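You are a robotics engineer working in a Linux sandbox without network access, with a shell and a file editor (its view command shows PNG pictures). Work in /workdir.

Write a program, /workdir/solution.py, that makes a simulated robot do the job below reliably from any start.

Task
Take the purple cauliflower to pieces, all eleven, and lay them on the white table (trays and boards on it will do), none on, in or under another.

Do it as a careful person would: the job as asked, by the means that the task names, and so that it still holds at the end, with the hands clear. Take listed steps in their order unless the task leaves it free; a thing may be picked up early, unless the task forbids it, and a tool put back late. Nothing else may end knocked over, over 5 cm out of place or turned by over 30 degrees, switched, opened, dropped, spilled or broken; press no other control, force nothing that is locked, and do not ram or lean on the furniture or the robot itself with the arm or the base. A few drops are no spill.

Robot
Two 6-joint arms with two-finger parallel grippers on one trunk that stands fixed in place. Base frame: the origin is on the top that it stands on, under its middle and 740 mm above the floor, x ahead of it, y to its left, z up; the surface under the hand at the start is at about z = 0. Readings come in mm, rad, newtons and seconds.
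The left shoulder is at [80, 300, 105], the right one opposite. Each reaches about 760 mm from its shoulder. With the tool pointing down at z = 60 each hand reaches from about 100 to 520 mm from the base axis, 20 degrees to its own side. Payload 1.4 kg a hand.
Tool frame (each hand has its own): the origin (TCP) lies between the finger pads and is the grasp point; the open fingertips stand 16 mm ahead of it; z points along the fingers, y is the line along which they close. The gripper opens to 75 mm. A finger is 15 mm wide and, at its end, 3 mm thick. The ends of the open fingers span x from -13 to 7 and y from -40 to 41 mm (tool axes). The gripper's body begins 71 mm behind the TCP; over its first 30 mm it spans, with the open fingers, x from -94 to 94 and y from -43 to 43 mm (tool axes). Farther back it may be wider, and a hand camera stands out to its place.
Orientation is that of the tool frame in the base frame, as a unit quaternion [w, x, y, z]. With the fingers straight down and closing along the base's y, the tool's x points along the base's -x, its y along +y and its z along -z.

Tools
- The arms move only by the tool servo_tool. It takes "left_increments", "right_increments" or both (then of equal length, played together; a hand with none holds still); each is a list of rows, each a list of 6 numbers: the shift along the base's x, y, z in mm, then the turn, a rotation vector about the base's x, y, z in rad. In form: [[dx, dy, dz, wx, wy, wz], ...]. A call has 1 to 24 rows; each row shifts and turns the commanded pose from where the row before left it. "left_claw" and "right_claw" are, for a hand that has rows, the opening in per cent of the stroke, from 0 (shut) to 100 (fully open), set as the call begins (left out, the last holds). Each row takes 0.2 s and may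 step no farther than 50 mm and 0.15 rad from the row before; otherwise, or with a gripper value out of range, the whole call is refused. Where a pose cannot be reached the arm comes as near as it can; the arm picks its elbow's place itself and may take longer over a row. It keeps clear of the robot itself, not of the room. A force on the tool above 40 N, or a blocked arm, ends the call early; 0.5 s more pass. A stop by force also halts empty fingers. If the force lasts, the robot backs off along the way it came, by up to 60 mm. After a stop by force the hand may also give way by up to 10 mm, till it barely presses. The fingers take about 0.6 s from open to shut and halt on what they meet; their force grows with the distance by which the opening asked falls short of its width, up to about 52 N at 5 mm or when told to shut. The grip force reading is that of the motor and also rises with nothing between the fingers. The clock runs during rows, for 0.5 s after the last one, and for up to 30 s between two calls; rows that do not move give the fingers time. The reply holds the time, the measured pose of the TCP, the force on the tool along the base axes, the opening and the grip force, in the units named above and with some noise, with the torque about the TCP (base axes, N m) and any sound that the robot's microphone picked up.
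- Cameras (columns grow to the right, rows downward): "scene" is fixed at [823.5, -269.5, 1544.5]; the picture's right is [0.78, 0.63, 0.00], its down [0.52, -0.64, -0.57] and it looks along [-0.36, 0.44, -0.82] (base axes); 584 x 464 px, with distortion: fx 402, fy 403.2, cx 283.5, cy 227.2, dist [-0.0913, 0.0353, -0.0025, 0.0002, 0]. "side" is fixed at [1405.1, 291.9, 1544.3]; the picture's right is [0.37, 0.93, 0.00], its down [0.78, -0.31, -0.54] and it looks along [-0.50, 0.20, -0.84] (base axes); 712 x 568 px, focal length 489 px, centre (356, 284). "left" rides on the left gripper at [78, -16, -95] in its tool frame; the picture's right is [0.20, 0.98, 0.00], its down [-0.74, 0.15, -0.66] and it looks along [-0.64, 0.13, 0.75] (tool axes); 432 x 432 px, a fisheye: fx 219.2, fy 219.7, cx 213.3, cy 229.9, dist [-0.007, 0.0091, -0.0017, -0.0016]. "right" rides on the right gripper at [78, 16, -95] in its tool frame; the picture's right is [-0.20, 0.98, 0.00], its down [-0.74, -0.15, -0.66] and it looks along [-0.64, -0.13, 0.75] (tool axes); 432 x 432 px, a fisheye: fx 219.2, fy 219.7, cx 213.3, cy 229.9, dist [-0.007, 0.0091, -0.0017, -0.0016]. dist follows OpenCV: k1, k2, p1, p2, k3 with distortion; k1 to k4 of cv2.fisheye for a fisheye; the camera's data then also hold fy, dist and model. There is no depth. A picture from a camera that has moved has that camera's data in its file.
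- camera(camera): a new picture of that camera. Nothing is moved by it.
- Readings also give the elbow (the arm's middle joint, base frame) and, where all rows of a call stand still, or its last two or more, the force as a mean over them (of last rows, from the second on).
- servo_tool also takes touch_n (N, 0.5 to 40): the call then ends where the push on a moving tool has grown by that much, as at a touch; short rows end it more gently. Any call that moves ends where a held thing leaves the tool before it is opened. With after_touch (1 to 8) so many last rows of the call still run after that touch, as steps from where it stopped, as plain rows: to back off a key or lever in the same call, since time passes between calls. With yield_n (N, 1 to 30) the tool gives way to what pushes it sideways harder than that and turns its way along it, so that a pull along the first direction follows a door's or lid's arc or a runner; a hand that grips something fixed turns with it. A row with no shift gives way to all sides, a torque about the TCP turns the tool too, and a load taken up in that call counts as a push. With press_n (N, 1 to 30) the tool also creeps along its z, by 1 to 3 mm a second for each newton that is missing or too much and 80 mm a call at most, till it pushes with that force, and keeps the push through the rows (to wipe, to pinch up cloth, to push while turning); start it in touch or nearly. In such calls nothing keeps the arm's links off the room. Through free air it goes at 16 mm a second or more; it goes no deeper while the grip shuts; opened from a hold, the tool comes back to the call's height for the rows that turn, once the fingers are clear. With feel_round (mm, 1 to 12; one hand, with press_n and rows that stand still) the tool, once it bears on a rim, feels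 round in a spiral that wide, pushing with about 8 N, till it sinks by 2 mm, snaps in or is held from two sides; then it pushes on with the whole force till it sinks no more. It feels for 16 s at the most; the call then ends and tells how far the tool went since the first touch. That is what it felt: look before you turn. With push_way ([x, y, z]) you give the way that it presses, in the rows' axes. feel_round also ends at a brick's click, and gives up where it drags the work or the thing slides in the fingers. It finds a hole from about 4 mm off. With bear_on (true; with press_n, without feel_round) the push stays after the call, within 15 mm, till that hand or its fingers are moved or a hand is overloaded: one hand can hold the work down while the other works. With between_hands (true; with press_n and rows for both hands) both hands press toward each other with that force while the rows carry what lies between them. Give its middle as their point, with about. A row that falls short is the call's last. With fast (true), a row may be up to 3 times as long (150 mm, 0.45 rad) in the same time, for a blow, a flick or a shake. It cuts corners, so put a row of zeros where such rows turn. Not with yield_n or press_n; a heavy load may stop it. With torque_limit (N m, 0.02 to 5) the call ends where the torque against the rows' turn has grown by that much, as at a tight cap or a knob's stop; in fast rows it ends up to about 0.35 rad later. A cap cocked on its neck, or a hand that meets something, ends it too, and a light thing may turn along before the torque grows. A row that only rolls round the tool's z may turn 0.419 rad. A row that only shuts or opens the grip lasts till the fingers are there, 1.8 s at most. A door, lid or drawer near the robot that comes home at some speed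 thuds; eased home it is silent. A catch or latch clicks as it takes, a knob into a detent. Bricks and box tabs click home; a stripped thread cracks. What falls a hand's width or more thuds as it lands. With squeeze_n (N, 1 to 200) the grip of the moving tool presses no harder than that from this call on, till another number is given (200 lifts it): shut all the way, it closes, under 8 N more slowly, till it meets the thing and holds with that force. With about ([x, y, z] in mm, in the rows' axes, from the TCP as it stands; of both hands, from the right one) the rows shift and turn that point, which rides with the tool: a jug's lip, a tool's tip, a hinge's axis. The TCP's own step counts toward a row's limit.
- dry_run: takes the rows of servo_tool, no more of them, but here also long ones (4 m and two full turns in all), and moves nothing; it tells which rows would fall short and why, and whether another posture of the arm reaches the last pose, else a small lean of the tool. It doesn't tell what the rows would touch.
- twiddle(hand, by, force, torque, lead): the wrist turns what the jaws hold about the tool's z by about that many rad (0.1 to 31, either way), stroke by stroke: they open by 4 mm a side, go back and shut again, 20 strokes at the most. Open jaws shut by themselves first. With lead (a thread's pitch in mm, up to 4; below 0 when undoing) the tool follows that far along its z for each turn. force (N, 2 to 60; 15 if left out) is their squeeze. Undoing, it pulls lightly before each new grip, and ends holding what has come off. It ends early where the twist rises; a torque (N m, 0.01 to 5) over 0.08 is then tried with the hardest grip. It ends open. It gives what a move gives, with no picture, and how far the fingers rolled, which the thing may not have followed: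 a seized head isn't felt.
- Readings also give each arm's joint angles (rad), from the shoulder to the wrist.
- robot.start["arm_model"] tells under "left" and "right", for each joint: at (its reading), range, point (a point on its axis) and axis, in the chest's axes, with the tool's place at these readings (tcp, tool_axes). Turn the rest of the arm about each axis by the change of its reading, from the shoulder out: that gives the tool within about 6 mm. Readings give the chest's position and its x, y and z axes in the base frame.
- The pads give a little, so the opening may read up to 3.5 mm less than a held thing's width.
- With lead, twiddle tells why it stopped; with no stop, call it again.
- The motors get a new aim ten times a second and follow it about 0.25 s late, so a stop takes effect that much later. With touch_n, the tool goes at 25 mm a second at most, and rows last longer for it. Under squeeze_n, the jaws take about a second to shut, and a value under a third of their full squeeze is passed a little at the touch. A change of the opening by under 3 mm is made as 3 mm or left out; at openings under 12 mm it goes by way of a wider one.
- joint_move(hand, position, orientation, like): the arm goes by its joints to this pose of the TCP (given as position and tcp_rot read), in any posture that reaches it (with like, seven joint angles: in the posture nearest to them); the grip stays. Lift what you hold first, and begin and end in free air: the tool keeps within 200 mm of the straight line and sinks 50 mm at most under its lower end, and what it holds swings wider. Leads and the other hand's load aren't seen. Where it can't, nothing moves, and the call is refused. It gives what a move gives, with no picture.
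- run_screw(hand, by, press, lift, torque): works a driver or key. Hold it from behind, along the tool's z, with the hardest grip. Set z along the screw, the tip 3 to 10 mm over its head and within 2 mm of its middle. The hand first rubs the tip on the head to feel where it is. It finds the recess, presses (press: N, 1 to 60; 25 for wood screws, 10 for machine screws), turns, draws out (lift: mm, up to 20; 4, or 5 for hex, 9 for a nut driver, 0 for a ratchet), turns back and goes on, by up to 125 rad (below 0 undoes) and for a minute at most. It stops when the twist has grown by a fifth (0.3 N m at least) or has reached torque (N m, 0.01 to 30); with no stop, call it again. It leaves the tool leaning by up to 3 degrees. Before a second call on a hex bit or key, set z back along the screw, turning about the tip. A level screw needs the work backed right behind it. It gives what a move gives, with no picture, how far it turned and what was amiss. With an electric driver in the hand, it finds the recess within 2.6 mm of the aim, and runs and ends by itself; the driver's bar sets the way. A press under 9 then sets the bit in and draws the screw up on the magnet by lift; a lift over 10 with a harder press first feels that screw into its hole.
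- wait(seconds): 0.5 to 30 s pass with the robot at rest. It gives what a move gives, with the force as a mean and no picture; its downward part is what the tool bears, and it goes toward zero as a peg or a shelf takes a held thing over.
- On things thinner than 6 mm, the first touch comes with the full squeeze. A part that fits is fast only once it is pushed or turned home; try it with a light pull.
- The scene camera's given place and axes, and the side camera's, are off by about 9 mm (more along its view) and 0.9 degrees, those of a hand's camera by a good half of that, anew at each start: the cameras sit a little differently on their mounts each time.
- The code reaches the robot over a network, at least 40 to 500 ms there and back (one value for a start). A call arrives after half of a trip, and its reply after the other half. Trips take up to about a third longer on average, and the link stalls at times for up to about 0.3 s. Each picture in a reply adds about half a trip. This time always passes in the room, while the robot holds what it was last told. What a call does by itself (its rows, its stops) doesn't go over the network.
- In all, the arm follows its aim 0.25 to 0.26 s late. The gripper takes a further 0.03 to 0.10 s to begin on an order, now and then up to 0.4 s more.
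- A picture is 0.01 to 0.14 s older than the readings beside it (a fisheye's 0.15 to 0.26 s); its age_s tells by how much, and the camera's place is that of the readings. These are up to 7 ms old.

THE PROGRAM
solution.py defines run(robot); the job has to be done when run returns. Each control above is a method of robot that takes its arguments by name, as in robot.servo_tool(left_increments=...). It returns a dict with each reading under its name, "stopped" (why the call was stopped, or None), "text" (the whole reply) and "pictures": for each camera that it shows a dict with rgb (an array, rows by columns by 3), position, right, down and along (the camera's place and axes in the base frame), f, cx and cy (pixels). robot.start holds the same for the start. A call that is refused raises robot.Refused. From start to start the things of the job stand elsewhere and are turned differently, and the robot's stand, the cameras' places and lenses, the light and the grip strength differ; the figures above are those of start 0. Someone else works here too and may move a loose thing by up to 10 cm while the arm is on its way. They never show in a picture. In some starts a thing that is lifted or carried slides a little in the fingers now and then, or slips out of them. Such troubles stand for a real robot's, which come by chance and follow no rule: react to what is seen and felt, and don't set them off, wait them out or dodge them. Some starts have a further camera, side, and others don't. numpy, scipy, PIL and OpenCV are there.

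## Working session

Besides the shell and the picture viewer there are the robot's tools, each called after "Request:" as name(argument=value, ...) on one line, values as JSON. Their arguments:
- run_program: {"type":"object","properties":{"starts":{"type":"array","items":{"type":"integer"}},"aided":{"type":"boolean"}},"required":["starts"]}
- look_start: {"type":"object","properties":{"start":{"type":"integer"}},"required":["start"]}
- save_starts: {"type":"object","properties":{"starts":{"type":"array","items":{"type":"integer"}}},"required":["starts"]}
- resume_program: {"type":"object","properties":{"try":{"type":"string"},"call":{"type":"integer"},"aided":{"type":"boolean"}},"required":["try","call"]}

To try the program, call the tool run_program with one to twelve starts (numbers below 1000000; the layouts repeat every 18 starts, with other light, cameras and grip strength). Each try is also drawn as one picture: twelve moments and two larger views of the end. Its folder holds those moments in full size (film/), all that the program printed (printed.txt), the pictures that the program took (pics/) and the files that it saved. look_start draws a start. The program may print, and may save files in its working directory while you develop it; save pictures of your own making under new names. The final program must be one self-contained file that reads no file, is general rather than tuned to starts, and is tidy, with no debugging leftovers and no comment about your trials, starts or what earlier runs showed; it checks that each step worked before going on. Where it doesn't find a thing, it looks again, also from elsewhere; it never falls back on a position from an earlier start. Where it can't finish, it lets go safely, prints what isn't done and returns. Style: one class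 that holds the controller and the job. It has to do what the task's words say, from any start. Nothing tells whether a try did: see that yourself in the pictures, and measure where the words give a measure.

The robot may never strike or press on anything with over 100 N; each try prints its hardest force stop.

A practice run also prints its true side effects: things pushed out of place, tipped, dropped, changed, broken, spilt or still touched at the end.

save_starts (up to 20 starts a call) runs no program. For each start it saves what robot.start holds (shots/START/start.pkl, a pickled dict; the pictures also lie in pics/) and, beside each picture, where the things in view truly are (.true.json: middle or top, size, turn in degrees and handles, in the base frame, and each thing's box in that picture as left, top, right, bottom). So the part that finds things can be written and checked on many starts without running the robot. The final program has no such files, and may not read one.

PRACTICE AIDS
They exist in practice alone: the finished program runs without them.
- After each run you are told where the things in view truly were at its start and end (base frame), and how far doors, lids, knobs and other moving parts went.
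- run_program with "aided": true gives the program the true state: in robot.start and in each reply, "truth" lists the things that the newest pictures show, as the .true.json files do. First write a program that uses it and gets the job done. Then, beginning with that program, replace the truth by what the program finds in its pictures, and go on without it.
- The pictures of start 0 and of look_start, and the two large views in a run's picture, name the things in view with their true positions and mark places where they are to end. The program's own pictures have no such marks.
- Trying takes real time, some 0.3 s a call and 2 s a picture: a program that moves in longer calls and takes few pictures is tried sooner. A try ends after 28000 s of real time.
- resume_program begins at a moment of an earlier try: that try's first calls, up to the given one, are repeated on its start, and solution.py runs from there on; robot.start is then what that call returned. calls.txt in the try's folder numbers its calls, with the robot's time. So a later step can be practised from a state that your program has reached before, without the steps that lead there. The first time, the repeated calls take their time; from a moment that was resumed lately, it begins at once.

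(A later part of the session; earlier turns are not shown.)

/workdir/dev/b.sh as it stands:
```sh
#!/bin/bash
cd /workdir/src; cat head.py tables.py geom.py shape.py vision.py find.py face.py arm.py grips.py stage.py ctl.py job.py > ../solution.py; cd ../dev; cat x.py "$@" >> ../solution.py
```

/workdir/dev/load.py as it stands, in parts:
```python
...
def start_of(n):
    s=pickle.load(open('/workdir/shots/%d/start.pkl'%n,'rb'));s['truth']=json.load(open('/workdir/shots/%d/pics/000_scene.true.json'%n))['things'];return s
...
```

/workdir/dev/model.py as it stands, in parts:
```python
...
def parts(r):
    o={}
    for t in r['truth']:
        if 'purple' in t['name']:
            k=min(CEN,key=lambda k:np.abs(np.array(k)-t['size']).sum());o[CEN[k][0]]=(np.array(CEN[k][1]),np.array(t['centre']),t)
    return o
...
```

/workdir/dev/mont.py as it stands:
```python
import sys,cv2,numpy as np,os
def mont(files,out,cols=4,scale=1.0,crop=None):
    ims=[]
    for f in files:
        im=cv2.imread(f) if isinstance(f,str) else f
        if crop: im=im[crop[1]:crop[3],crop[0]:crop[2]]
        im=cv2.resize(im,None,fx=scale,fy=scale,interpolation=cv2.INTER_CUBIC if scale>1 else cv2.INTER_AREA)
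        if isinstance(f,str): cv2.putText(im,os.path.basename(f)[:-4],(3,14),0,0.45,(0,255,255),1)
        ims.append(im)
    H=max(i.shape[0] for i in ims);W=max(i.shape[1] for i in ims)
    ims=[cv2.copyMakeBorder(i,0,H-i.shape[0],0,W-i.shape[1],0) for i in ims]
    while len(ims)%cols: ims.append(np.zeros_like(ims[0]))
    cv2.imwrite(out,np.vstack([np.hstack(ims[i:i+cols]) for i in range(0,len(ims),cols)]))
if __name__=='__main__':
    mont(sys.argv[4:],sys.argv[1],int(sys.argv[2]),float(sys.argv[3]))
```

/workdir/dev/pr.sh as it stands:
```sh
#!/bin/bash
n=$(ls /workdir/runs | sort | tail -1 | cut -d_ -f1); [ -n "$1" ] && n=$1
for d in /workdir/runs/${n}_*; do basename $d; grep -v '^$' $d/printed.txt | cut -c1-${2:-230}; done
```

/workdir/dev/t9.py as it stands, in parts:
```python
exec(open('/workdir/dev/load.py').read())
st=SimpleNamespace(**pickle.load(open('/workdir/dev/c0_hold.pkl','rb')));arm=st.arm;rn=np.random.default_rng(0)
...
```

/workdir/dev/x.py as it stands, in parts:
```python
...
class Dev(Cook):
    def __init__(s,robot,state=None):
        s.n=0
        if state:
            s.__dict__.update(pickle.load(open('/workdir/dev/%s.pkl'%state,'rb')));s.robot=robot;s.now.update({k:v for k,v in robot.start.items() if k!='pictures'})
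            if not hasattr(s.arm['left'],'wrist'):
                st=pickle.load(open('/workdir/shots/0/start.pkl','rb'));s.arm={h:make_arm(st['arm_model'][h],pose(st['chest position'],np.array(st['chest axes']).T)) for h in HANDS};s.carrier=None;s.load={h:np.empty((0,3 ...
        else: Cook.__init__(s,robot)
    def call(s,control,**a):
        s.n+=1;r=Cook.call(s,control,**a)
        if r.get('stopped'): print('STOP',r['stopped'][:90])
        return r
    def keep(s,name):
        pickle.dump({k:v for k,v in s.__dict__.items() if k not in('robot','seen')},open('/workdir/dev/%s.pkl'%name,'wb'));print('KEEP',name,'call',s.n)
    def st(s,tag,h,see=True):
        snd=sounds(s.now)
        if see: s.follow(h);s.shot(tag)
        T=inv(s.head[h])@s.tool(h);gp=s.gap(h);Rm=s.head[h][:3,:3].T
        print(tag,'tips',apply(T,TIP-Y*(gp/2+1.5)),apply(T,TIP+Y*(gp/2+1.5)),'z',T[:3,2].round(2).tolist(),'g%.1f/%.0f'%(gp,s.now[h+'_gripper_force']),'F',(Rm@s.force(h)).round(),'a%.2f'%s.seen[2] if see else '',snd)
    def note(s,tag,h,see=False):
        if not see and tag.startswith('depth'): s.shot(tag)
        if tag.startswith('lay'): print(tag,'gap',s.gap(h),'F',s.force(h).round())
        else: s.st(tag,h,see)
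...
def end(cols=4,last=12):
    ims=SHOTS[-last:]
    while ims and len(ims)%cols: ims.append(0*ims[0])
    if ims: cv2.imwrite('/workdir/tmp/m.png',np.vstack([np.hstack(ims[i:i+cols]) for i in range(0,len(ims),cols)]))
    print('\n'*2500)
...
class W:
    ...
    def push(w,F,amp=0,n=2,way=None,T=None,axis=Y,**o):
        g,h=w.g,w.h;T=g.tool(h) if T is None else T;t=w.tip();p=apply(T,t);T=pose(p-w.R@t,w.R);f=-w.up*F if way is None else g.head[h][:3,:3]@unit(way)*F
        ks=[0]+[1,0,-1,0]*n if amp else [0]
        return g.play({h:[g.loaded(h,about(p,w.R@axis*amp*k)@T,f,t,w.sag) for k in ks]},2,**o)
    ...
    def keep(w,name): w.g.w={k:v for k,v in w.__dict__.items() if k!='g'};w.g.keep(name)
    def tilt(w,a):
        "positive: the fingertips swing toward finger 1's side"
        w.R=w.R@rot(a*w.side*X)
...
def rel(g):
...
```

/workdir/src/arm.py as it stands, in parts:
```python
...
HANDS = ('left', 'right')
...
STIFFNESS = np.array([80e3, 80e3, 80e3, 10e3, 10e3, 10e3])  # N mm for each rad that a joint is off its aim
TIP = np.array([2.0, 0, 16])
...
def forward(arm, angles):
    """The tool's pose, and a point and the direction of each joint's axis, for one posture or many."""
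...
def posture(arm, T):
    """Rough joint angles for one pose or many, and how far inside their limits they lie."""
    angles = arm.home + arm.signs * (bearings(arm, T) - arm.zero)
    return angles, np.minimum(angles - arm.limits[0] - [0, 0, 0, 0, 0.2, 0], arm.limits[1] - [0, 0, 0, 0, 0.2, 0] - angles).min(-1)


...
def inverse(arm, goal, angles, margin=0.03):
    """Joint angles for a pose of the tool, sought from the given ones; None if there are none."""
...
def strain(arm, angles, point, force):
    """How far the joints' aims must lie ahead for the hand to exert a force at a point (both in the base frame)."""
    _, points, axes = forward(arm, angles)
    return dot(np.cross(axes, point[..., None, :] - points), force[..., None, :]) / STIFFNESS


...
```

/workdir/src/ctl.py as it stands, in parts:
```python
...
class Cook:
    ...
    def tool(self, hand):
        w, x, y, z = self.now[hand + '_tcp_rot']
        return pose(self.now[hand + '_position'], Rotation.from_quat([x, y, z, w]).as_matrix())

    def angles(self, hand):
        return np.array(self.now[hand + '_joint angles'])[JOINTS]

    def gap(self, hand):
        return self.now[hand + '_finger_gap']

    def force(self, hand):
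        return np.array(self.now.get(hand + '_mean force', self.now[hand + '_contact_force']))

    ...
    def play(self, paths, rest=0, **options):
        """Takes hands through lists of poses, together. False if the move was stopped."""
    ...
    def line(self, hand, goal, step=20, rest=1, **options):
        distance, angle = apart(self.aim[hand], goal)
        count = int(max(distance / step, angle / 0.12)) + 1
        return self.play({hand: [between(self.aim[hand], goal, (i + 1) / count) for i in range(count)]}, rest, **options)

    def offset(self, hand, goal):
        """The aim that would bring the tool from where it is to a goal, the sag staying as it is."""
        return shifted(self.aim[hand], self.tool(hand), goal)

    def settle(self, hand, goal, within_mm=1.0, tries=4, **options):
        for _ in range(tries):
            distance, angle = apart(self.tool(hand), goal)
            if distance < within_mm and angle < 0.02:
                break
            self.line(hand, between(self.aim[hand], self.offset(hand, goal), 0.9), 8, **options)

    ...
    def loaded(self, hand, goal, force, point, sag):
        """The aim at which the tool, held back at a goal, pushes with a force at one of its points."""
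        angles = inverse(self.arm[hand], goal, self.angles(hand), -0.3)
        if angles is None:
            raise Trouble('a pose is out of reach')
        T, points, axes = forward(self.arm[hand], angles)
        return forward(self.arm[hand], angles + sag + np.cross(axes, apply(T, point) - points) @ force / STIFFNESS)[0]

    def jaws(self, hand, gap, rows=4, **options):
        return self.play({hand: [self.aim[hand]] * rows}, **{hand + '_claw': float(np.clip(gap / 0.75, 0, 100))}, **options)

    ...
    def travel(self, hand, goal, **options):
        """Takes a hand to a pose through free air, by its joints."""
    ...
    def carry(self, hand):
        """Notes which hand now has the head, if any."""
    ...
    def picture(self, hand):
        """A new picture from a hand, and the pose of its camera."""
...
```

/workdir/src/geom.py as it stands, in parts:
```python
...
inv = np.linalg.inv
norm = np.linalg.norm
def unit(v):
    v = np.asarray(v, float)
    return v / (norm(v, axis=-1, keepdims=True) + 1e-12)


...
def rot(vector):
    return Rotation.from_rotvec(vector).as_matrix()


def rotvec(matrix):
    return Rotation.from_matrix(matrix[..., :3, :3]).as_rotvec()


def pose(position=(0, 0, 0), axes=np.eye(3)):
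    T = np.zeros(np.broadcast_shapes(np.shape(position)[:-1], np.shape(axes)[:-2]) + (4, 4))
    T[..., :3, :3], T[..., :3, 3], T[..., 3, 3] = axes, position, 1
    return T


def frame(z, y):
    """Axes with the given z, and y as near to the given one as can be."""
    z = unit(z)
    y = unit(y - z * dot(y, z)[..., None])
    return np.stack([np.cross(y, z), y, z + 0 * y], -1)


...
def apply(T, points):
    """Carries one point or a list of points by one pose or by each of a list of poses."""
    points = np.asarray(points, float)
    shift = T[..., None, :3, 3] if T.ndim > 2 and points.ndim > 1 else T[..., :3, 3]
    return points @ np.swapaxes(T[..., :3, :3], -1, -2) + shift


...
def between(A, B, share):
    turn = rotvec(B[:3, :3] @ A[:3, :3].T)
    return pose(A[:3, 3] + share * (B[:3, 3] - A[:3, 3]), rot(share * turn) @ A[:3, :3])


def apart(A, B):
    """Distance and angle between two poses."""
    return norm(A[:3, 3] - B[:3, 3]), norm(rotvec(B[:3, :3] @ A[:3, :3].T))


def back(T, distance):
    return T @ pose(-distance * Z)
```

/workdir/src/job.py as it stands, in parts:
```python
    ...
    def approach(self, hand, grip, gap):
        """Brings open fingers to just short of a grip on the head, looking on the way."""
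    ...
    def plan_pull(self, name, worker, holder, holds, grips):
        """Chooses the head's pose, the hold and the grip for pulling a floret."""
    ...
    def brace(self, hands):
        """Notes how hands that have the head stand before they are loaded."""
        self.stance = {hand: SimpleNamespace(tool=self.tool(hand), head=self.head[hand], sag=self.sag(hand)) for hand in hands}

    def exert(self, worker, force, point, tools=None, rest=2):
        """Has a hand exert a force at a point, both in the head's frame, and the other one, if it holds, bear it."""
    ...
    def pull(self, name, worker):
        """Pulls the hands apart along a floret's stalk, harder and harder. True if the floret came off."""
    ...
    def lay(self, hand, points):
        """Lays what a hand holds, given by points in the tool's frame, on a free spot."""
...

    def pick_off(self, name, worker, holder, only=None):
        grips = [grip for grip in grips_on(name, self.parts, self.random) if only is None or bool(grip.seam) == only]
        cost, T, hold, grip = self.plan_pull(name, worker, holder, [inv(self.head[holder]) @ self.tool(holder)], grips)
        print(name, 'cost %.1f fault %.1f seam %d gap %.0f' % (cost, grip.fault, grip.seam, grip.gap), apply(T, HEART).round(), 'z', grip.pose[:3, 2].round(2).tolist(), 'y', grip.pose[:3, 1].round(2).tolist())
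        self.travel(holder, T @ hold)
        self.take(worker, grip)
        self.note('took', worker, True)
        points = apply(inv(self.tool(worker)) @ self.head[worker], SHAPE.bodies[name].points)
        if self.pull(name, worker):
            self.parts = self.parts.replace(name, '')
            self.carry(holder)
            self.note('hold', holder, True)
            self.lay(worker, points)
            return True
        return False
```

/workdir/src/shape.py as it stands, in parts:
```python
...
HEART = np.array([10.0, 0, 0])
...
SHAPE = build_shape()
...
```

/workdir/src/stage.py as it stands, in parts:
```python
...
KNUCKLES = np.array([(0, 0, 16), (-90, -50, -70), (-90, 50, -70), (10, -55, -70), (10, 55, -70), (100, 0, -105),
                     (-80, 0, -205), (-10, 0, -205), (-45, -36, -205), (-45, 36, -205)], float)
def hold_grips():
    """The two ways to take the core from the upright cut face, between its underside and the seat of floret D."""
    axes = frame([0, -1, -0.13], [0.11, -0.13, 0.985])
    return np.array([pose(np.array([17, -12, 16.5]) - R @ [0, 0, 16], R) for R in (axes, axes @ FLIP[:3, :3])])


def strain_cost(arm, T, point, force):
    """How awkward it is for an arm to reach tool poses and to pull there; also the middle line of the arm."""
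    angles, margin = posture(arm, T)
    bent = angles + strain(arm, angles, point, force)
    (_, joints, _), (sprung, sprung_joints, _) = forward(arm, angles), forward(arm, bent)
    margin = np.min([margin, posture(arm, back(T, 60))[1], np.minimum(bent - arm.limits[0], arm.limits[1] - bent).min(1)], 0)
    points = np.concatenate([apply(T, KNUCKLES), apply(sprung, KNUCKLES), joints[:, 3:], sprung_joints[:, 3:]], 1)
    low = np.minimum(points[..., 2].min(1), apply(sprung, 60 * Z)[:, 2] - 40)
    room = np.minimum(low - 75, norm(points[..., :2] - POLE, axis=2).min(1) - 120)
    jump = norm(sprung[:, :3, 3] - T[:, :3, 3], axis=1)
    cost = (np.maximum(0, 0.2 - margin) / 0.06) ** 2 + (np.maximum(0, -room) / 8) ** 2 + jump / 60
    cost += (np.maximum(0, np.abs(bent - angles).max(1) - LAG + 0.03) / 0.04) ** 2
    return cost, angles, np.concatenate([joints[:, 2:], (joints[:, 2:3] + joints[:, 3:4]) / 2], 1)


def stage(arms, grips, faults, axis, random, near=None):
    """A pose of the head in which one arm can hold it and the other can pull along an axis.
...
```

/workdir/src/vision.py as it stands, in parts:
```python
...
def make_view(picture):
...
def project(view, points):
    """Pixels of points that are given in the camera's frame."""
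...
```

```bash
cd /workdir && cat >> dev/x.py <<'E'
def lags(g,h,k,u,F,move=np.eye(4)):
    o=[]
    for a,sg in((k,-1),(h,1)):
        H=g.head[a];T=H@move@inv(H)@g.tool(a);q,m=posture(g.arm[a],T);s=strain(g.arm[a],q,apply(H@move,HEART),sg*F*(H@move)[:3,:3]@u)
        o.append(np.abs(s).max()+max(0,.15-m)+max(0,100-apply(T,KNUCKLES)[:,2].min())/100)
    return o
def restage(g,h,k,u):
    best=(max(lags(g,h,k,u,38)),np.zeros(6));print('lag',best[0])
    for i in range(1500):
        x=best[1]+g.random.normal(size=6)*np.repeat([15,.1],3)*(1-i/1500);c=max(lags(g,h,k,u,38,pose(x[:3],rot(x[3:]))))+.0001*norm(x[:3])+.02*norm(x[3:])
        if c<best[0]: best=(c,x)
    x=best[1];print('->',best[0],x[:3],np.degrees(x[3:]));n=int(max(norm(x[:3])/12,norm(x[3:])/.05))+1
    sag={a:g.sag(a) for a in(h,k)}
    g.play({a:[g.loaded(a,g.head[a]@pose(x[:3]*(i+1)/n,rot(x[3:]*(i+1)/n))@inv(g.head[a])@g.tool(a),np.zeros(3),HEART,sag[a]) for i in range(n)] for a in(h,k)},2)
    print('lag',lags(g,h,k,u,38))
def ramp(g,h,name,side=np.zeros(3),Fs=(14,22,26,29,32,35,38,41)):
    g.brace(HANDS);axis,grip=SHAPE.axis[name],inv(g.head[h])@g.tool(h);p0=g.pops
    for F in Fs:
        ok=g.exert(h,F*axis+side,HEART);way=apply(inv(g.head[h])@g.tool(h)@inv(grip),HEART+60*axis)-HEART-60*axis
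        print('   F',F,way.round(),(g.head[h][:3,:3].T@g.force(h)).round(),'%.0f %.0f'%(norm(g.force(h)),norm(g.force(g.carrier))),g.gap(h),g.gap(g.carrier),g.pops-p0)
        if not ok or g.pops>p0 or norm(way)>50: break
E
cat > dev/f9.py <<'E'
def run(robot):
    g=Dev(robot,'c0_hold');h,k='left','right'
    restage(g,h,k,SHAPE.axis['B']);g.keep('c0_hold2');ramp(g,h,'B')
    end(4,8)
E
dev/b.sh f9.py
```

```text
(no output)
```

Request:
resume_program(try="076_start0", call=120)

```text
start 0: the program ran to its end; ended at 189 s after 7 calls; force stops 0; side effects: cf core is still touched; floret p2 is still touched; floret p7 is still touched; picture: runs/077_start0/film.png
truly, at the start (base frame, mm): white table top [468.0, -45.0, 0.0], turned 0.0 degrees; purple cauliflower middle [436.0, 103.0, 31.0], turned 4.0 degrees; purple floret middle [498.0, 108.0, 30.0], turned 4.0 degrees; purple floret middle [487.0, 105.0, 55.0], turned 4.0 degrees; purple floret middle [488.0, 82.0, 33.0], turned 4.0 degrees; purple floret middle [461.0, 104.0, 71.0], turned 4.0 degrees; purple floret middle [467.0, 81.0, 56.0], turned 4.0 degrees; purple floret middle [464.0, 65.0, 32.0], turned 4.0 degrees; purple floret middle [435.0, 95.0, 67.0], turned 4.0 degrees; purple floret middle [438.0, 69.0, 38.0], turned 4.0 degrees; purple floret middle [417.0, 98.0, 55.0], turned 4.0 degrees; purple floret middle [419.0, 80.0, 35.0], turned 4.0 degrees; yellow parts board middle [458.0, 87.0, 6.0], turned -176.0 degrees
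truly, at the end (base frame, mm): white table top [468.0, -45.0, 0.0], turned 0.0 degrees; purple cauliflower middle [541.0, 61.0, 90.0], turned -140.0 degrees; purple floret middle [510.0, 33.0, 45.0], turned -140.0 degrees; purple floret middle [275.0, 31.0, 151.0], turned -150.0 degrees; purple floret middle [513.0, 59.0, 42.0], turned -140.0 degrees; purple floret middle [387.0, 297.0, 27.0], turned -97.0 degrees; purple floret middle [507.0, 77.0, 66.0], turned -140.0 degrees; purple floret middle [531.0, 83.0, 50.0], turned -140.0 degrees; purple floret middle [513.0, 81.0, 102.0], turned -140.0 degrees; purple floret middle [539.0, 92.0, 74.0], turned -140.0 degrees; purple floret middle [533.0, 80.0, 111.0], turned -140.0 degrees; purple floret middle [551.0, 89.0, 92.0], turned -140.0 degrees; yellow parts board middle [458.0, 87.0, 6.0], turned -176.0 degrees
```

```bash
cd /workdir && dev/pr.sh | head -60
```

```text
077_start0
lag 0.6223404291363448
-> 0.5057204468642522 [-1.7 12.1 -7.3] [-1.   4.6  6.9]
lag [np.float64(0.507851072824437), np.float64(0.1880937830449477)]
KEEP c0_hold2 call 121
   F 14 [ 3. -3.  7.] [ -8.  -1. -11.] 13 13 34.0 36.8 0
   F 22 [ 5. -4. 10.] [-12.   1. -15.] 19 18 34.0 36.6 0
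   F 26 [ 6. -4. 11.] [-15.   2. -18.] 23 23 34.0 36.3 0
   F 29 [ 6. -4. 12.] [-17.   2. -19.] 25 26 34.3 36.3 0
   F 32 [ 7. -4. 13.] [-18.   2. -22.] 28 29 34.3 36.3 0
   F 35 [ 62.  79. 216.] [-0. -2. -4.] 4 6 34.3 36.3 1
```

```bash
cd /workdir && cat >> dev/x.py <<'E'
def aims(g,h,f,pt=HEART):
    return {a:g.loaded(a,s.tool,s.head[:3,:3]@f*(1 if a==h else -1),apply(inv(s.tool)@s.head,pt),s.sag) for a,s in g.stance.items()}
def tugs(g,h,name,side=np.zeros(3),Fs=(24,27,30,33,36,39,42),base=12,hold=1):
    g.brace(HANDS);axis,grip=SHAPE.axis[name],inv(g.head[h])@g.tool(h);p0=g.pops;g.exert(h,base*axis+side,HEART)
    row=lambda A,B:np.r_[B[:3,3]-A[:3,3],rotvec(B[:3,:3]@A[:3,:3].T)].tolist()
    for F in Fs:
        A=aims(g,h,F*axis+side);two=max(max(np.array(apart(g.aim[a],A[a]))/[148,.44]) for a in A)>1
        rows={a+'_increments':[list(np.array(row(g.aim[a],A[a]))/(1+two))]*(1+two)+[[0]*6]*hold+[list(np.array(row(A[a],g.aim[a]))/(1+two))]*(1+two)+[[0]*6] for a in A}
        t=g.now['time'];r=g.call('servo_tool',fast=True,**rows);way=apply(inv(g.head[h])@g.tool(h)@inv(grip),HEART+60*axis)-HEART-60*axis
        print('   F',F,two,way.round(),'%.0f %.0f'%(norm(g.force(h)),norm(g.force(g.carrier))),g.gap(h),g.gap(g.carrier),g.pops-p0,'%.1fs'%(g.now['time']-t))
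        if r['stopped'] or g.pops>p0 or norm(way)>40: break
E
cat > dev/f9.py <<'E'
def run(robot):
    g=Dev(robot,'c0_hold2');h,k='left','right'
    tugs(g,h,'B',7*np.array([0,.89,.45]));g.parts=g.parts.replace('B','');g.st('hold',k)
    end(4,8)
E
dev/b.sh f9.py
```

```text
(no output)
```

Request:
resume_program(try="077_start0", call=121)

```text
start 0: the program ran to its end; ended at 191 s after 8 calls; force stops 0; side effects: floret p2 is still touched; picture: runs/078_start0/film.png
truly, at the start (base frame, mm): white table top [468.0, -45.0, 0.0], turned 0.0 degrees; purple cauliflower middle [436.0, 103.0, 31.0], turned 4.0 degrees; purple floret middle [498.0, 108.0, 30.0], turned 4.0 degrees; purple floret middle [487.0, 105.0, 55.0], turned 4.0 degrees; purple floret middle [488.0, 82.0, 33.0], turned 4.0 degrees; purple floret middle [461.0, 104.0, 71.0], turned 4.0 degrees; purple floret middle [467.0, 81.0, 56.0], turned 4.0 degrees; purple floret middle [464.0, 65.0, 32.0], turned 4.0 degrees; purple floret middle [435.0, 95.0, 67.0], turned 4.0 degrees; purple floret middle [438.0, 69.0, 38.0], turned 4.0 degrees; purple floret middle [417.0, 98.0, 55.0], turned 4.0 degrees; purple floret middle [419.0, 80.0, 35.0], turned 4.0 degrees; yellow parts board middle [458.0, 87.0, 6.0], turned -176.0 degrees
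truly, at the end (base frame, mm): white table top [468.0, -45.0, 0.0], turned 0.0 degrees; purple cauliflower middle [466.0, 73.0, 31.0], turned 145.0 degrees; purple floret middle [416.0, 109.0, 30.0], turned 145.0 degrees; purple floret middle [301.0, 28.0, 210.0], turned -140.0 degrees; purple floret middle [439.0, 122.0, 34.0], turned 146.0 degrees; purple floret middle [387.0, 297.0, 27.0], turned -97.0 degrees; purple floret middle [457.0, 109.0, 56.0], turned 145.0 degrees; purple floret middle [469.0, 119.0, 32.0], turned 145.0 degrees; purple floret middle [472.0, 78.0, 67.0], turned 145.0 degrees; purple floret middle [487.0, 100.0, 38.0], turned 145.0 degrees; purple floret middle [484.0, 64.0, 55.0], turned 145.0 degrees; purple floret middle [495.0, 80.0, 35.0], turned 145.0 degrees; yellow parts board middle [458.0, 87.0, 6.0], turned -176.0 degrees
```

```bash
cd /workdir && dev/pr.sh | head -60
```

```text
078_start0
   F 24 False [2. 0. 8.] 15 12 34.5 36.3 0 1.4s
   F 27 False [2. 0. 8.] 16 12 34.5 36.3 0 1.4s
   F 30 False [ 2. -0.  8.] 16 13 34.5 36.3 0 1.3s
   F 33 True [2. 0. 8.] 15 13 34.5 36.3 0 1.8s
   F 36 True [3. 0. 8.] 14 14 34.5 36.3 0 1.7s
STOP stopped in row 6 (right hand): the held thing left the tool; the commanded pose is now the
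   F 39 True [  8.  93. 130.] 1 2 34.5 0.0 1 2.3s
hold tips [17.1 -8.7 14.7] [17.7 -9.1 17.6] z [-0.01, -0.99, -0.12] g0.0/0 F [-2. -1. -1.] a0.18 heard: pop stopped in row 6 (right hand): the held
```

```bash
cd /workdir && cat > dev/f10.py <<'E'
def run(robot):
    g=Dev(robot,'c0_noD');h='left'
    w=W(g,h,'G',[-20.5,-15,69],[0.24,0.25,-0.94],[-0.96,0,-0.25],30)
    g.jaws(h,0,8,squeeze_n=7);g.st('shut',h)
    w.push(12,.14);g.st('wig',h);rel(g);w.keep('c0_G1')
    for F in(15,18,21):
        w.push(F,.14);g.st('wig%d'%F,h);rel(g)
    for k in range(3):
        w.tilt(0.1);w.push(14,.1,1);g.st('tilt',h);rel(g)
    end(4,8)
E
dev/b.sh f10.py
```

```text
(no output)
```

Request:
resume_program(try="067_start0", call=79, aided=true)

```text
start 0: the program ran to its end; ended at 153 s after 31 calls; force stops 0; side effects: floret p7 is still touched; floret p9 is still touched; picture: runs/079_start0/film.png
truly, at the start (base frame, mm): white table top [468.0, -45.0, 0.0], turned 0.0 degrees; purple cauliflower middle [436.0, 103.0, 31.0], turned 4.0 degrees; purple floret middle [498.0, 108.0, 30.0], turned 4.0 degrees; purple floret middle [487.0, 105.0, 55.0], turned 4.0 degrees; purple floret middle [488.0, 82.0, 33.0], turned 4.0 degrees; purple floret middle [461.0, 104.0, 71.0], turned 4.0 degrees; purple floret middle [467.0, 81.0, 56.0], turned 4.0 degrees; purple floret middle [464.0, 65.0, 32.0], turned 4.0 degrees; purple floret middle [435.0, 95.0, 67.0], turned 4.0 degrees; purple floret middle [438.0, 69.0, 38.0], turned 4.0 degrees; purple floret middle [417.0, 98.0, 55.0], turned 4.0 degrees; purple floret middle [419.0, 80.0, 35.0], turned 4.0 degrees; yellow parts board middle [458.0, 87.0, 6.0], turned -176.0 degrees
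truly, at the end (base frame, mm): white table top [468.0, -45.0, 0.0], turned 0.0 degrees; purple cauliflower middle [437.0, 122.0, 31.0], turned -91.0 degrees; purple floret middle [436.0, 60.0, 30.0], turned -91.0 degrees; purple floret middle [435.0, 71.0, 55.0], turned -91.0 degrees; purple floret middle [411.0, 72.0, 34.0], turned -91.0 degrees; purple floret middle [387.0, 297.0, 27.0], turned -97.0 degrees; purple floret middle [412.0, 94.0, 56.0], turned -91.0 degrees; purple floret middle [397.0, 98.0, 32.0], turned -91.0 degrees; purple floret middle [429.0, 125.0, 68.0], turned -91.0 degrees; purple floret middle [402.0, 124.0, 38.0], turned -91.0 degrees; purple floret middle [434.0, 142.0, 54.0], turned -91.0 degrees; purple floret middle [415.0, 142.0, 34.0], turned -91.0 degrees; yellow parts board middle [458.0, 87.0, 6.0], turned -176.0 degrees
```

```bash
cd /workdir && dev/pr.sh | head -60
```

```text
079_start0
G press tips [ 16.5 -15.5  76.8] [-24.5 -15.8  67. ] z [0.22, 0.24, -0.95] g39.1/0 F [-1.  0.  3.] a0.65 
shut tips [  8.9 -16.6  72.9] [-16.9 -16.7  66.7] z [0.23, 0.23, -0.95] g23.5/6 F [-0. -0.  3.] a0.67 
wig tips [  9.8 -14.8  70.3] [-15.9 -15.6  64.1] z [0.22, 0.26, -0.94] g23.5/6 F [-1. -2. 11.] a0.68 
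    tilt 0 z31 
KEEP c0_G1 call 98
wig15 tips [  9.4 -14.2  69.9] [-16.  -15.3  63.6] z [0.22, 0.27, -0.94] g23.2/5 F [-1. -2. 15.] a0.65 
    tilt 1 z31 
wig18 tips [  9.6 -13.9  70.6] [-15.5 -15.9  64.4] z [0.21, 0.28, -0.94] g23.0/5 F [-2. -2. 18.] a0.69 
    tilt 2 z31 
wig21 tips [  8.8 -13.1  69.9] [-16.4 -15.3  63.8] z [0.2, 0.28, -0.94] g23.0/4 F [-1. -3. 21.] a0.69 
    tilt 2 z32 
tilt tips [  9.6 -12.1  72.7] [-15.4 -13.3  63.8] z [0.31, 0.29, -0.91] g23.5/6 F [-1. -2. 14.] a0.67 
    tilt 3 z32 
tilt tips [  8.8 -14.1  76.7] [-15.2 -15.6  65.7] z [0.39, 0.29, -0.88] g23.5/6 F [-1. -3. 14.] a0.67 heard: pop
    tilt 1 z31 G[1, 0, 1]/3
tilt tips [  6.6 -15.5  77.7] [-16.  -15.7  64.5] z [0.48, 0.3, -0.82] g23.2/6 F [-1. -2. 15.] a0.63 
    tilt 1 z31 G[0, 0, 1]/0
```

```bash
cd /workdir && cat >> dev/x.py <<'E'
def wrench(g,h,f,pt,m,rest=2):
    "force f at pt plus moment m (N mm), in M"
    P={}
    for a,s in g.stance.items():
        sg=1 if a==h else -1;q=inverse(g.arm[a],s.tool,g.angles(a),-.3);T,p,ax=forward(g.arm[a],q);R=s.head[:3,:3]
        A=forward(g.arm[a],q+s.sag+sg*(np.cross(ax,apply(s.head,pt)-p)@(R@f)+ax@(R@m))/STIFFNESS)[0];P[a]=[between(g.aim[a],A,.5),A]
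    return g.play(P,rest)
def wtest(g,h,tag,f,pt,m,ks):
    grip=inv(g.head[h])@g.tool(h);p0=g.pops
    for k in ks:
        ok=wrench(g,h,np.array(f)*k,np.array(pt,float),np.array(m)*k);d=inv(g.head[h])@g.tool(h)@inv(grip)
        print('  ',tag,k,(apply(d,pt)-pt).round(),np.degrees(rotvec(d)).round(),'M',(g.head[h][:3,:3].T@g.now[h+'_moment']).round(2).tolist(),g.gap(h),g.gap(g.carrier),g.pops-p0)
        if g.pops>p0 or not ok or norm(rotvec(d))>.5: break
    wrench(g,h,np.zeros(3),np.array(pt,float),np.zeros(3));return g.pops>p0
E
cat > dev/f9.py <<'E'
def run(robot):
    g=Dev(robot,'c0_hold2');h,k='left','right';g.brace(HANDS);u=SHAPE.axis['B'];pt=[57,-14,43];o=[0,0,0]
    (wtest(g,h,'bend+y',o,pt,1000*unit(np.cross(u,Y)),(.3,.6,.9,1.2)) or wtest(g,h,'twist',o,pt,1000*u,(.3,.6,.9,1.2))
     or wtest(g,h,'side+y',unit(Y-u*u[1]),pt,o,(8,14,20)) or wtest(g,h,'sideD',unit(np.cross(u,Y)),pt,o,(8,14,20)))
    g.st('hold',k);g.st('w',h);rel(g)
    end(2,8)
E
dev/b.sh f9.py
```

```text
(no output)
```

Request:
resume_program(try="077_start0", call=121, aided=true)

```text
start 0: the program ran to its end; ended at 209 s after 20 calls; force stops 0; side effects: cf core is still touched; floret p2 is still touched; floret p5 is still touched; floret p7 is still touched; picture: runs/080_start0/film.png
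truly, at the start (base frame, mm): white table top [468.0, -45.0, 0.0], turned 0.0 degrees; purple cauliflower middle [436.0, 103.0, 31.0], turned 4.0 degrees; purple floret middle [498.0, 108.0, 30.0], turned 4.0 degrees; purple floret middle [487.0, 105.0, 55.0], turned 4.0 degrees; purple floret middle [488.0, 82.0, 33.0], turned 4.0 degrees; purple floret middle [461.0, 104.0, 71.0], turned 4.0 degrees; purple floret middle [467.0, 81.0, 56.0], turned 4.0 degrees; purple floret middle [464.0, 65.0, 32.0], turned 4.0 degrees; purple floret middle [435.0, 95.0, 67.0], turned 4.0 degrees; purple floret middle [438.0, 69.0, 38.0], turned 4.0 degrees; purple floret middle [417.0, 98.0, 55.0], turned 4.0 degrees; purple floret middle [419.0, 80.0, 35.0], turned 4.0 degrees; yellow parts board middle [458.0, 87.0, 6.0], turned -176.0 degrees
truly, at the end (base frame, mm): white table top [468.0, -45.0, 0.0], turned 0.0 degrees; purple cauliflower middle [349.0, 108.0, 138.0], turned -127.0 degrees; purple floret middle [314.0, 60.0, 120.0], turned -127.0 degrees; purple floret middle [307.0, 71.0, 145.0], turned -127.0 degrees; purple floret middle [303.0, 85.0, 116.0], turned -126.0 degrees; purple floret middle [387.0, 297.0, 27.0], turned -97.0 degrees; purple floret middle [305.0, 103.0, 142.0], turned -127.0 degrees; purple floret middle [309.0, 114.0, 116.0], turned -127.0 degrees; purple floret middle [328.0, 117.0, 167.0], turned -127.0 degrees; purple floret middle [324.0, 131.0, 130.0], turned -127.0 degrees; purple floret middle [347.0, 127.0, 162.0], turned -127.0 degrees; purple floret middle [345.0, 137.0, 137.0], turned -127.0 degrees; yellow parts board middle [458.0, 87.0, 6.0], turned -176.0 degrees
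```

```bash
cd /workdir && dev/pr.sh | head -60
```

```text
080_start0
   bend+y 0.3 [-0. -0.  0.] [-0. -0.  0.] M [-0.09, -0.04, 0.02] 34.3 36.8 0
   bend+y 0.6 [-1. -2.  0.] [-0. -0.  1.] M [0.14, 0.03, -0.09] 34.3 36.8 0
   bend+y 0.9 [-1. -2.  1.] [-0.  0.  1.] M [0.21, -0.04, -0.14] 34.3 36.6 0
   bend+y 1.2 [-1. -3.  1.] [-1.  1.  2.] M [0.39, -0.01, -0.21] 34.3 36.3 0
   twist 0.3 [-1. -0. -0.] [ 0. -0.  0.] M [-0.24, 0.02, 0.13] 34.3 36.3 0
   twist 0.6 [-1.  0. -1.] [ 0. -0.  1.] M [-0.56, 0.09, 0.07] 34.3 36.3 0
   twist 0.9 [-0. -0. -1.] [ 1. -1.  1.] M [-0.66, 0.14, -0.15] 34.3 36.3 0
   twist 1.2 [ 0.  2. -1.] [ 2. -2.  3.] M [-0.84, 0.19, -0.11] 34.3 36.3 0
   side+y 8 [0. 2. 1.] [ 0. -1. -0.] M [-0.29, -0.23, 0.46] 34.5 36.3 0
   side+y 14 [1. 4. 2.] [ 1. -1. -0.] M [-0.4, -0.25, 0.52] 34.5 36.3 0
   side+y 20 [ 6. 18.  3.] [ 4. -2. -1.] M [-0.3, -0.12, 0.37] 34.0 36.3 0
   sideD 8 [-3. -1.  4.] [-0.  0.  0.] M [0.24, -0.15, 0.04] 33.4 36.3 0
   sideD 14 [-6. -1.  6.] [-1.  1.  0.] M [0.25, -0.22, 0.01] 33.4 36.3 0
   sideD 20 [-8. -2.  8.] [-1.  2. -0.] M [-0.06, -0.35, -0.02] 33.8 36.3 0
hold tips [ 16.3 -11.5  -2.8] [ 21.7 -14.4  35.9] z [-0.19, -0.98, -0.05] g36.1/40 F [-0. -0.  0.] a0.41 
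w tips [ 58.1 -30.3  33.9] [67.   0.6 50.9] z [-0.08, 0.5, -0.86] g33.4/24 F [ 3. -2. -2.] a0.62 
    tilt 29 z138 
```

```bash
cd /workdir && python3 - <<'E'
s=open('src/stage.py').read()
old=s[s.index("    axes = frame([0, -1, -0.13]"):s.index("def strain_cost")]
s=s.replace(old,"""    axes = frame([[-0.26, -1, 0], [0.26, -1, 0]], np.array([Z, -Z]))
    return pose([[19.5, -17, 17.5], [16.5, -17, 17.5]] - axes @ TIP, axes)


""")
open('src/stage.py','w').write(s)
s=open('src/job.py').read()
s=s.replace("""    def pick_off(""","""    def hold(self, hand, grip):
        \"\"\"Shuts a hand on the core.\"\"\"
        self.approach(hand, back(grip, 12), 58)
        self.line(hand, self.offset(hand, self.head[hand] @ grip), 6)
        self.settle(hand, self.head[hand] @ grip, 1.5, 2)
        self.note('in', hand)
        self.jaws(hand, 0, 7, squeeze_n=15)
        self.jaws(hand, 0, 4, squeeze_n=46)
        self.note('shut', hand, True)

    def pick_off(""")
open('src/job.py','w').write(s)
E
cat > dev/f8.py <<'E'
def run(robot):
    g=Dev(robot,'c0_G1');h,k='left','right';w=W.__new__(W);w.__dict__.update(g.w);w.g=g
    g.tray=g.board[h];g.laid=[np.array([387,297.])]
    g.picture(k);g.jaws(h,0,4,squeeze_n=18);g.st('sq',h);w.push(14,.14);g.st('wig',h);w.R=g.tool(h)[:3,:3];w.push(0);g.carry(h)
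    g.line(h,pose(60*Z)@g.aim[h],10);g.st('lifted',h)
    G=SimpleNamespace(pose=inv(g.head[h])@g.tool(h),gap=g.gap(h),fault=0,seam=0)
    cost,T,hold,_=g.plan_pull('G',h,k,hold_grips(),[G]);print(cost,T[:3,3],hold[:3,0])
    g.travel(h,T@G.pose);g.settle(h,T@G.pose,3,2);g.hold(k,hold)
    g.jaws(h,0,4,squeeze_n=26);g.st('w',h);g.carry(k);g.keep('c0_holdG');print(lags(g,h,k,SHAPE.axis['G'],38))
    points=apply(inv(g.tool(h))@g.head[h],SHAPE.bodies['G'].points)
    if g.pull('G',h):
        g.parts=g.parts.replace('G','');g.carry(k);g.st('hold',k);g.lay(h,points);g.keep('c0_offG')
    end(4,8)
E
dev/b.sh f8.py
```

```text
(no output)
```

Request:
resume_program(try="079_start0", call=98)

```text
start 0: the program crashed; ended at 161 s after 13 calls; force stops 1, the hardest at 45 N; side effects: floret p7 is still touched; floret p5 does not stay where it was left; floret p2 does not stay where it was left; floret p7 does not stay where it was left; cf core does not stay where it was left; floret p9 does not stay where it was left; picture: runs/081_start0/film.png
truly, at the start (base frame, mm): white table top [468.0, -45.0, 0.0], turned 0.0 degrees; purple cauliflower middle [436.0, 103.0, 31.0], turned 4.0 degrees; purple floret middle [498.0, 108.0, 30.0], turned 4.0 degrees; purple floret middle [487.0, 105.0, 55.0], turned 4.0 degrees; purple floret middle [488.0, 82.0, 33.0], turned 4.0 degrees; purple floret middle [461.0, 104.0, 71.0], turned 4.0 degrees; purple floret middle [467.0, 81.0, 56.0], turned 4.0 degrees; purple floret middle [464.0, 65.0, 32.0], turned 4.0 degrees; purple floret middle [435.0, 95.0, 67.0], turned 4.0 degrees; purple floret middle [438.0, 69.0, 38.0], turned 4.0 degrees; purple floret middle [417.0, 98.0, 55.0], turned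 4.0 degrees; purple floret middle [419.0, 80.0, 35.0], turned 4.0 degrees; yellow parts board middle [458.0, 87.0, 6.0], turned -176.0 degrees
truly, at the end (base frame, mm): white table top [468.0, -45.0, 0.0], turned 0.0 degrees; purple cauliflower middle [376.0, -229.0, 126.0], turned -177.0 degrees; purple floret middle [355.0, -231.0, 68.0], turned -177.0 degrees; purple floret middle [336.0, -224.0, 88.0], turned -177.0 degrees; purple floret middle [359.0, -206.0, 79.0], turned -173.0 degrees; purple floret middle [387.0, 297.0, 27.0], turned -97.0 degrees; purple floret middle [347.0, -201.0, 107.0], turned -177.0 degrees; purple floret middle [373.0, -191.0, 101.0], turned -177.0 degrees; purple floret middle [346.0, -216.0, 141.0], turned -177.0 degrees; purple floret middle [376.0, -194.0, 127.0], turned -177.0 degrees; purple floret middle [363.0, -222.0, 153.0], turned -177.0 degrees; purple floret middle [384.0, -207.0, 144.0], turned -177.0 degrees; yellow parts board middle [458.0, 87.0, 6.0], turned -176.0 degrees
sq tips [  8.5 -15.4  70.4] [-15.4 -15.8  64.7] z [0.22, 0.26, -0.94] g21.6/14 F [-1. -1. 10.] a0.67 
wig tips [  8.9 -14.7  69.4] [-14.7 -14.7  63.3] z [0.24, 0.26, -0.94] g21.4/15 F [-1. -2. 14.] a0.65 
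lifted tips [  6.5 -15.8  70.3] [-16.9 -15.6  63.3] z [0.28, 0.27, -0.92] g21.4/16 F [-2. -2. -4.] a0.63 
3.882016726964829 [ 389.  -263.9  163.6] [-1.  -0.3  0. ]
STOP stopped in row 11 (right hand): the force on the tool passed its limit at 45 N (the readin
Traceback (most recent call last):
  File "solution.py", line 1436, in run
    g.travel(h,T@G.pose);g.settle(h,T@G.pose,3,2);g.hold(k,hold)
                                                  ~~~~~~^^^^^^^^
  File "solution.py", line 1209, in hold
    self.approach(hand, back(grip, 12), 58)
    ~~~~~~~~~~~~~^^^^^^^^^^^^^^^^^^^^^^^^^^
  File "solution.py", line 1096, in approach
    self.travel(hand, self.head[hand] @ back(grip, 60), **{hand + '_claw': min(gap / 0.75, 100)})
    ~~~~~~~~~~~^^^^^^^^^^^^^^^^^^^^^^^^^^^^^^^^^^^^^^^^^^^^^^^^^^^^^^^^^^^^^^^^^^^^^^^^^^^^^^^^^^
  File "solution.py", line 1024, in travel
    raise Trouble('the arm was stopped on its way')
<run_path>.Trouble: the arm was stopped on its way
```

```bash
cd /workdir && dev/pr.sh | head -60
```

```text
081_start0
sq tips [  8.5 -15.4  70.4] [-15.4 -15.8  64.7] z [0.22, 0.26, -0.94] g21.6/14 F [-1. -1. 10.] a0.67 
wig tips [  8.9 -14.7  69.4] [-14.7 -14.7  63.3] z [0.24, 0.26, -0.94] g21.4/15 F [-1. -2. 14.] a0.65 
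lifted tips [  6.5 -15.8  70.3] [-16.9 -15.6  63.3] z [0.28, 0.27, -0.92] g21.4/16 F [-2. -2. -4.] a0.63 
3.882016726964829 [ 389.  -263.9  163.6] [-1.  -0.3  0. ]
STOP stopped in row 11 (right hand): the force on the tool passed its limit at 45 N (the readin
Traceback (most recent call last):
  File "solution.py", line 1436, in run
    g.travel(h,T@G.pose);g.settle(h,T@G.pose,3,2);g.hold(k,hold)
                                                  ~~~~~~^^^^^^^^
  File "solution.py", line 1209, in hold
    self.approach(hand, back(grip, 12), 58)
    ~~~~~~~~~~~~~^^^^^^^^^^^^^^^^^^^^^^^^^^
  File "solution.py", line 1096, in approach
    self.travel(hand, self.head[hand] @ back(grip, 60), **{hand + '_claw': min(gap / 0.75, 100)})
    ~~~~~~~~~~~^^^^^^^^^^^^^^^^^^^^^^^^^^^^^^^^^^^^^^^^^^^^^^^^^^^^^^^^^^^^^^^^^^^^^^^^^^^^^^^^^^
  File "solution.py", line 1024, in travel
    raise Trouble('the arm was stopped on its way')
<run_path>.Trouble: the arm was stopped on its way
```

```bash
cd /workdir && ls runs/081_start0/film; python3 -c "
import cv2,glob,numpy as np
f=sorted(glob.glob('runs/081_start0/film/*.png'))[-3:]
ims=[cv2.imread(x) for x in f];print([i.shape for i in ims])
h=min(i.shape[0] for i in ims)
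cv2.imwrite('tmp/a.png',np.hstack([cv2.resize(i,(int(i.shape[1]*480/i.shape[0]),480)) for i in ims]))"
```

```text
00_108s.png
01_115s.png
02_115s.png
03_121s.png
04_131s.png
05_131s.png
06_139s.png
07_139s.png
08_151s.png
09_161s.png
10_161s.png
11_161s.png
[(400, 640, 3), (400, 640, 3), (400, 640, 3)]
```

View /workdir/tmp/a.png

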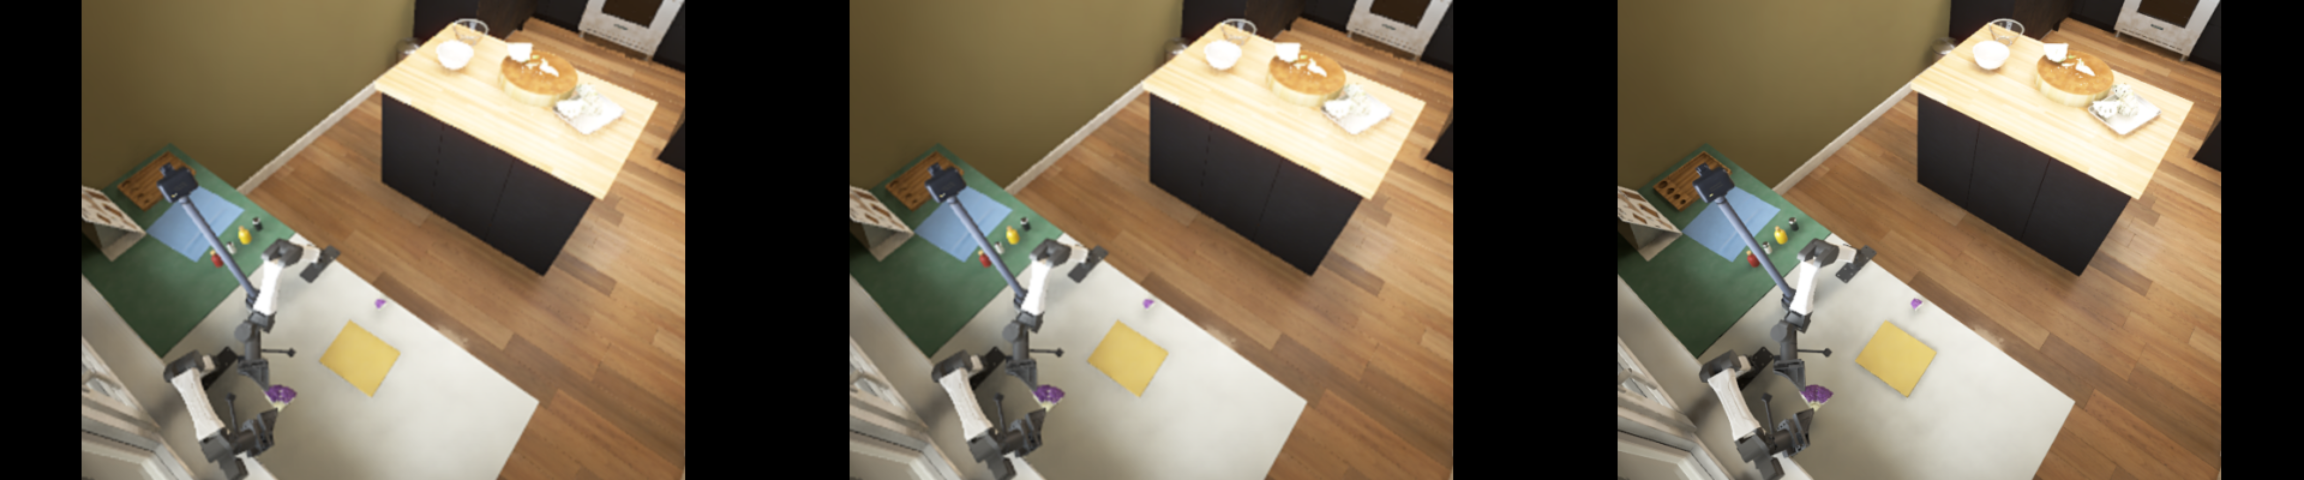

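```bash
cd /workdir && cat > dev/t10.py <<'E'
exec(open('/workdir/dev/load.py').read())
ims=[]
for n in range(18):
    s=start_of(n);v=make_view(s['pictures']['scene']);im=v.soft.clip(0,255).astype(np.uint8)[...,::-1].copy()
    for z,col in((0,(0,0,255)),(300,(255,0,0))):
        c=np.array([[-60,-420,z],[720,-420,z],[720,420,z],[-60,420,z],[-60,-420,z]],float);P=np.vstack([np.linspace(a,b,12) for a,b in zip(c,c[1:])])
        cv2.polylines(im,[project(v,apply(inv(v.pose),P)).astype(np.int32)],False,col,1)
    c=project(v,apply(inv(v.pose),[250,0,100])).astype(int);r=int(v.focal[0]*820/norm(v.pose[:3,3]-[250,0,100]))
    im=cv2.resize(cv2.copyMakeBorder(im,r,r,r,r,0)[c[1]:c[1]+2*r,c[0]:c[0]+2*r],(330,330),interpolation=cv2.INTER_AREA);cv2.putText(im,str(n),(4,18),0,.6,(0,255,0),2);ims.append(im)
cv2.imwrite('/workdir/tmp/a.png',np.vstack([np.hstack(ims[i:i+6]) for i in(0,6,12)]))
E
python3 dev/t10.py
```

```text
(no output)
```

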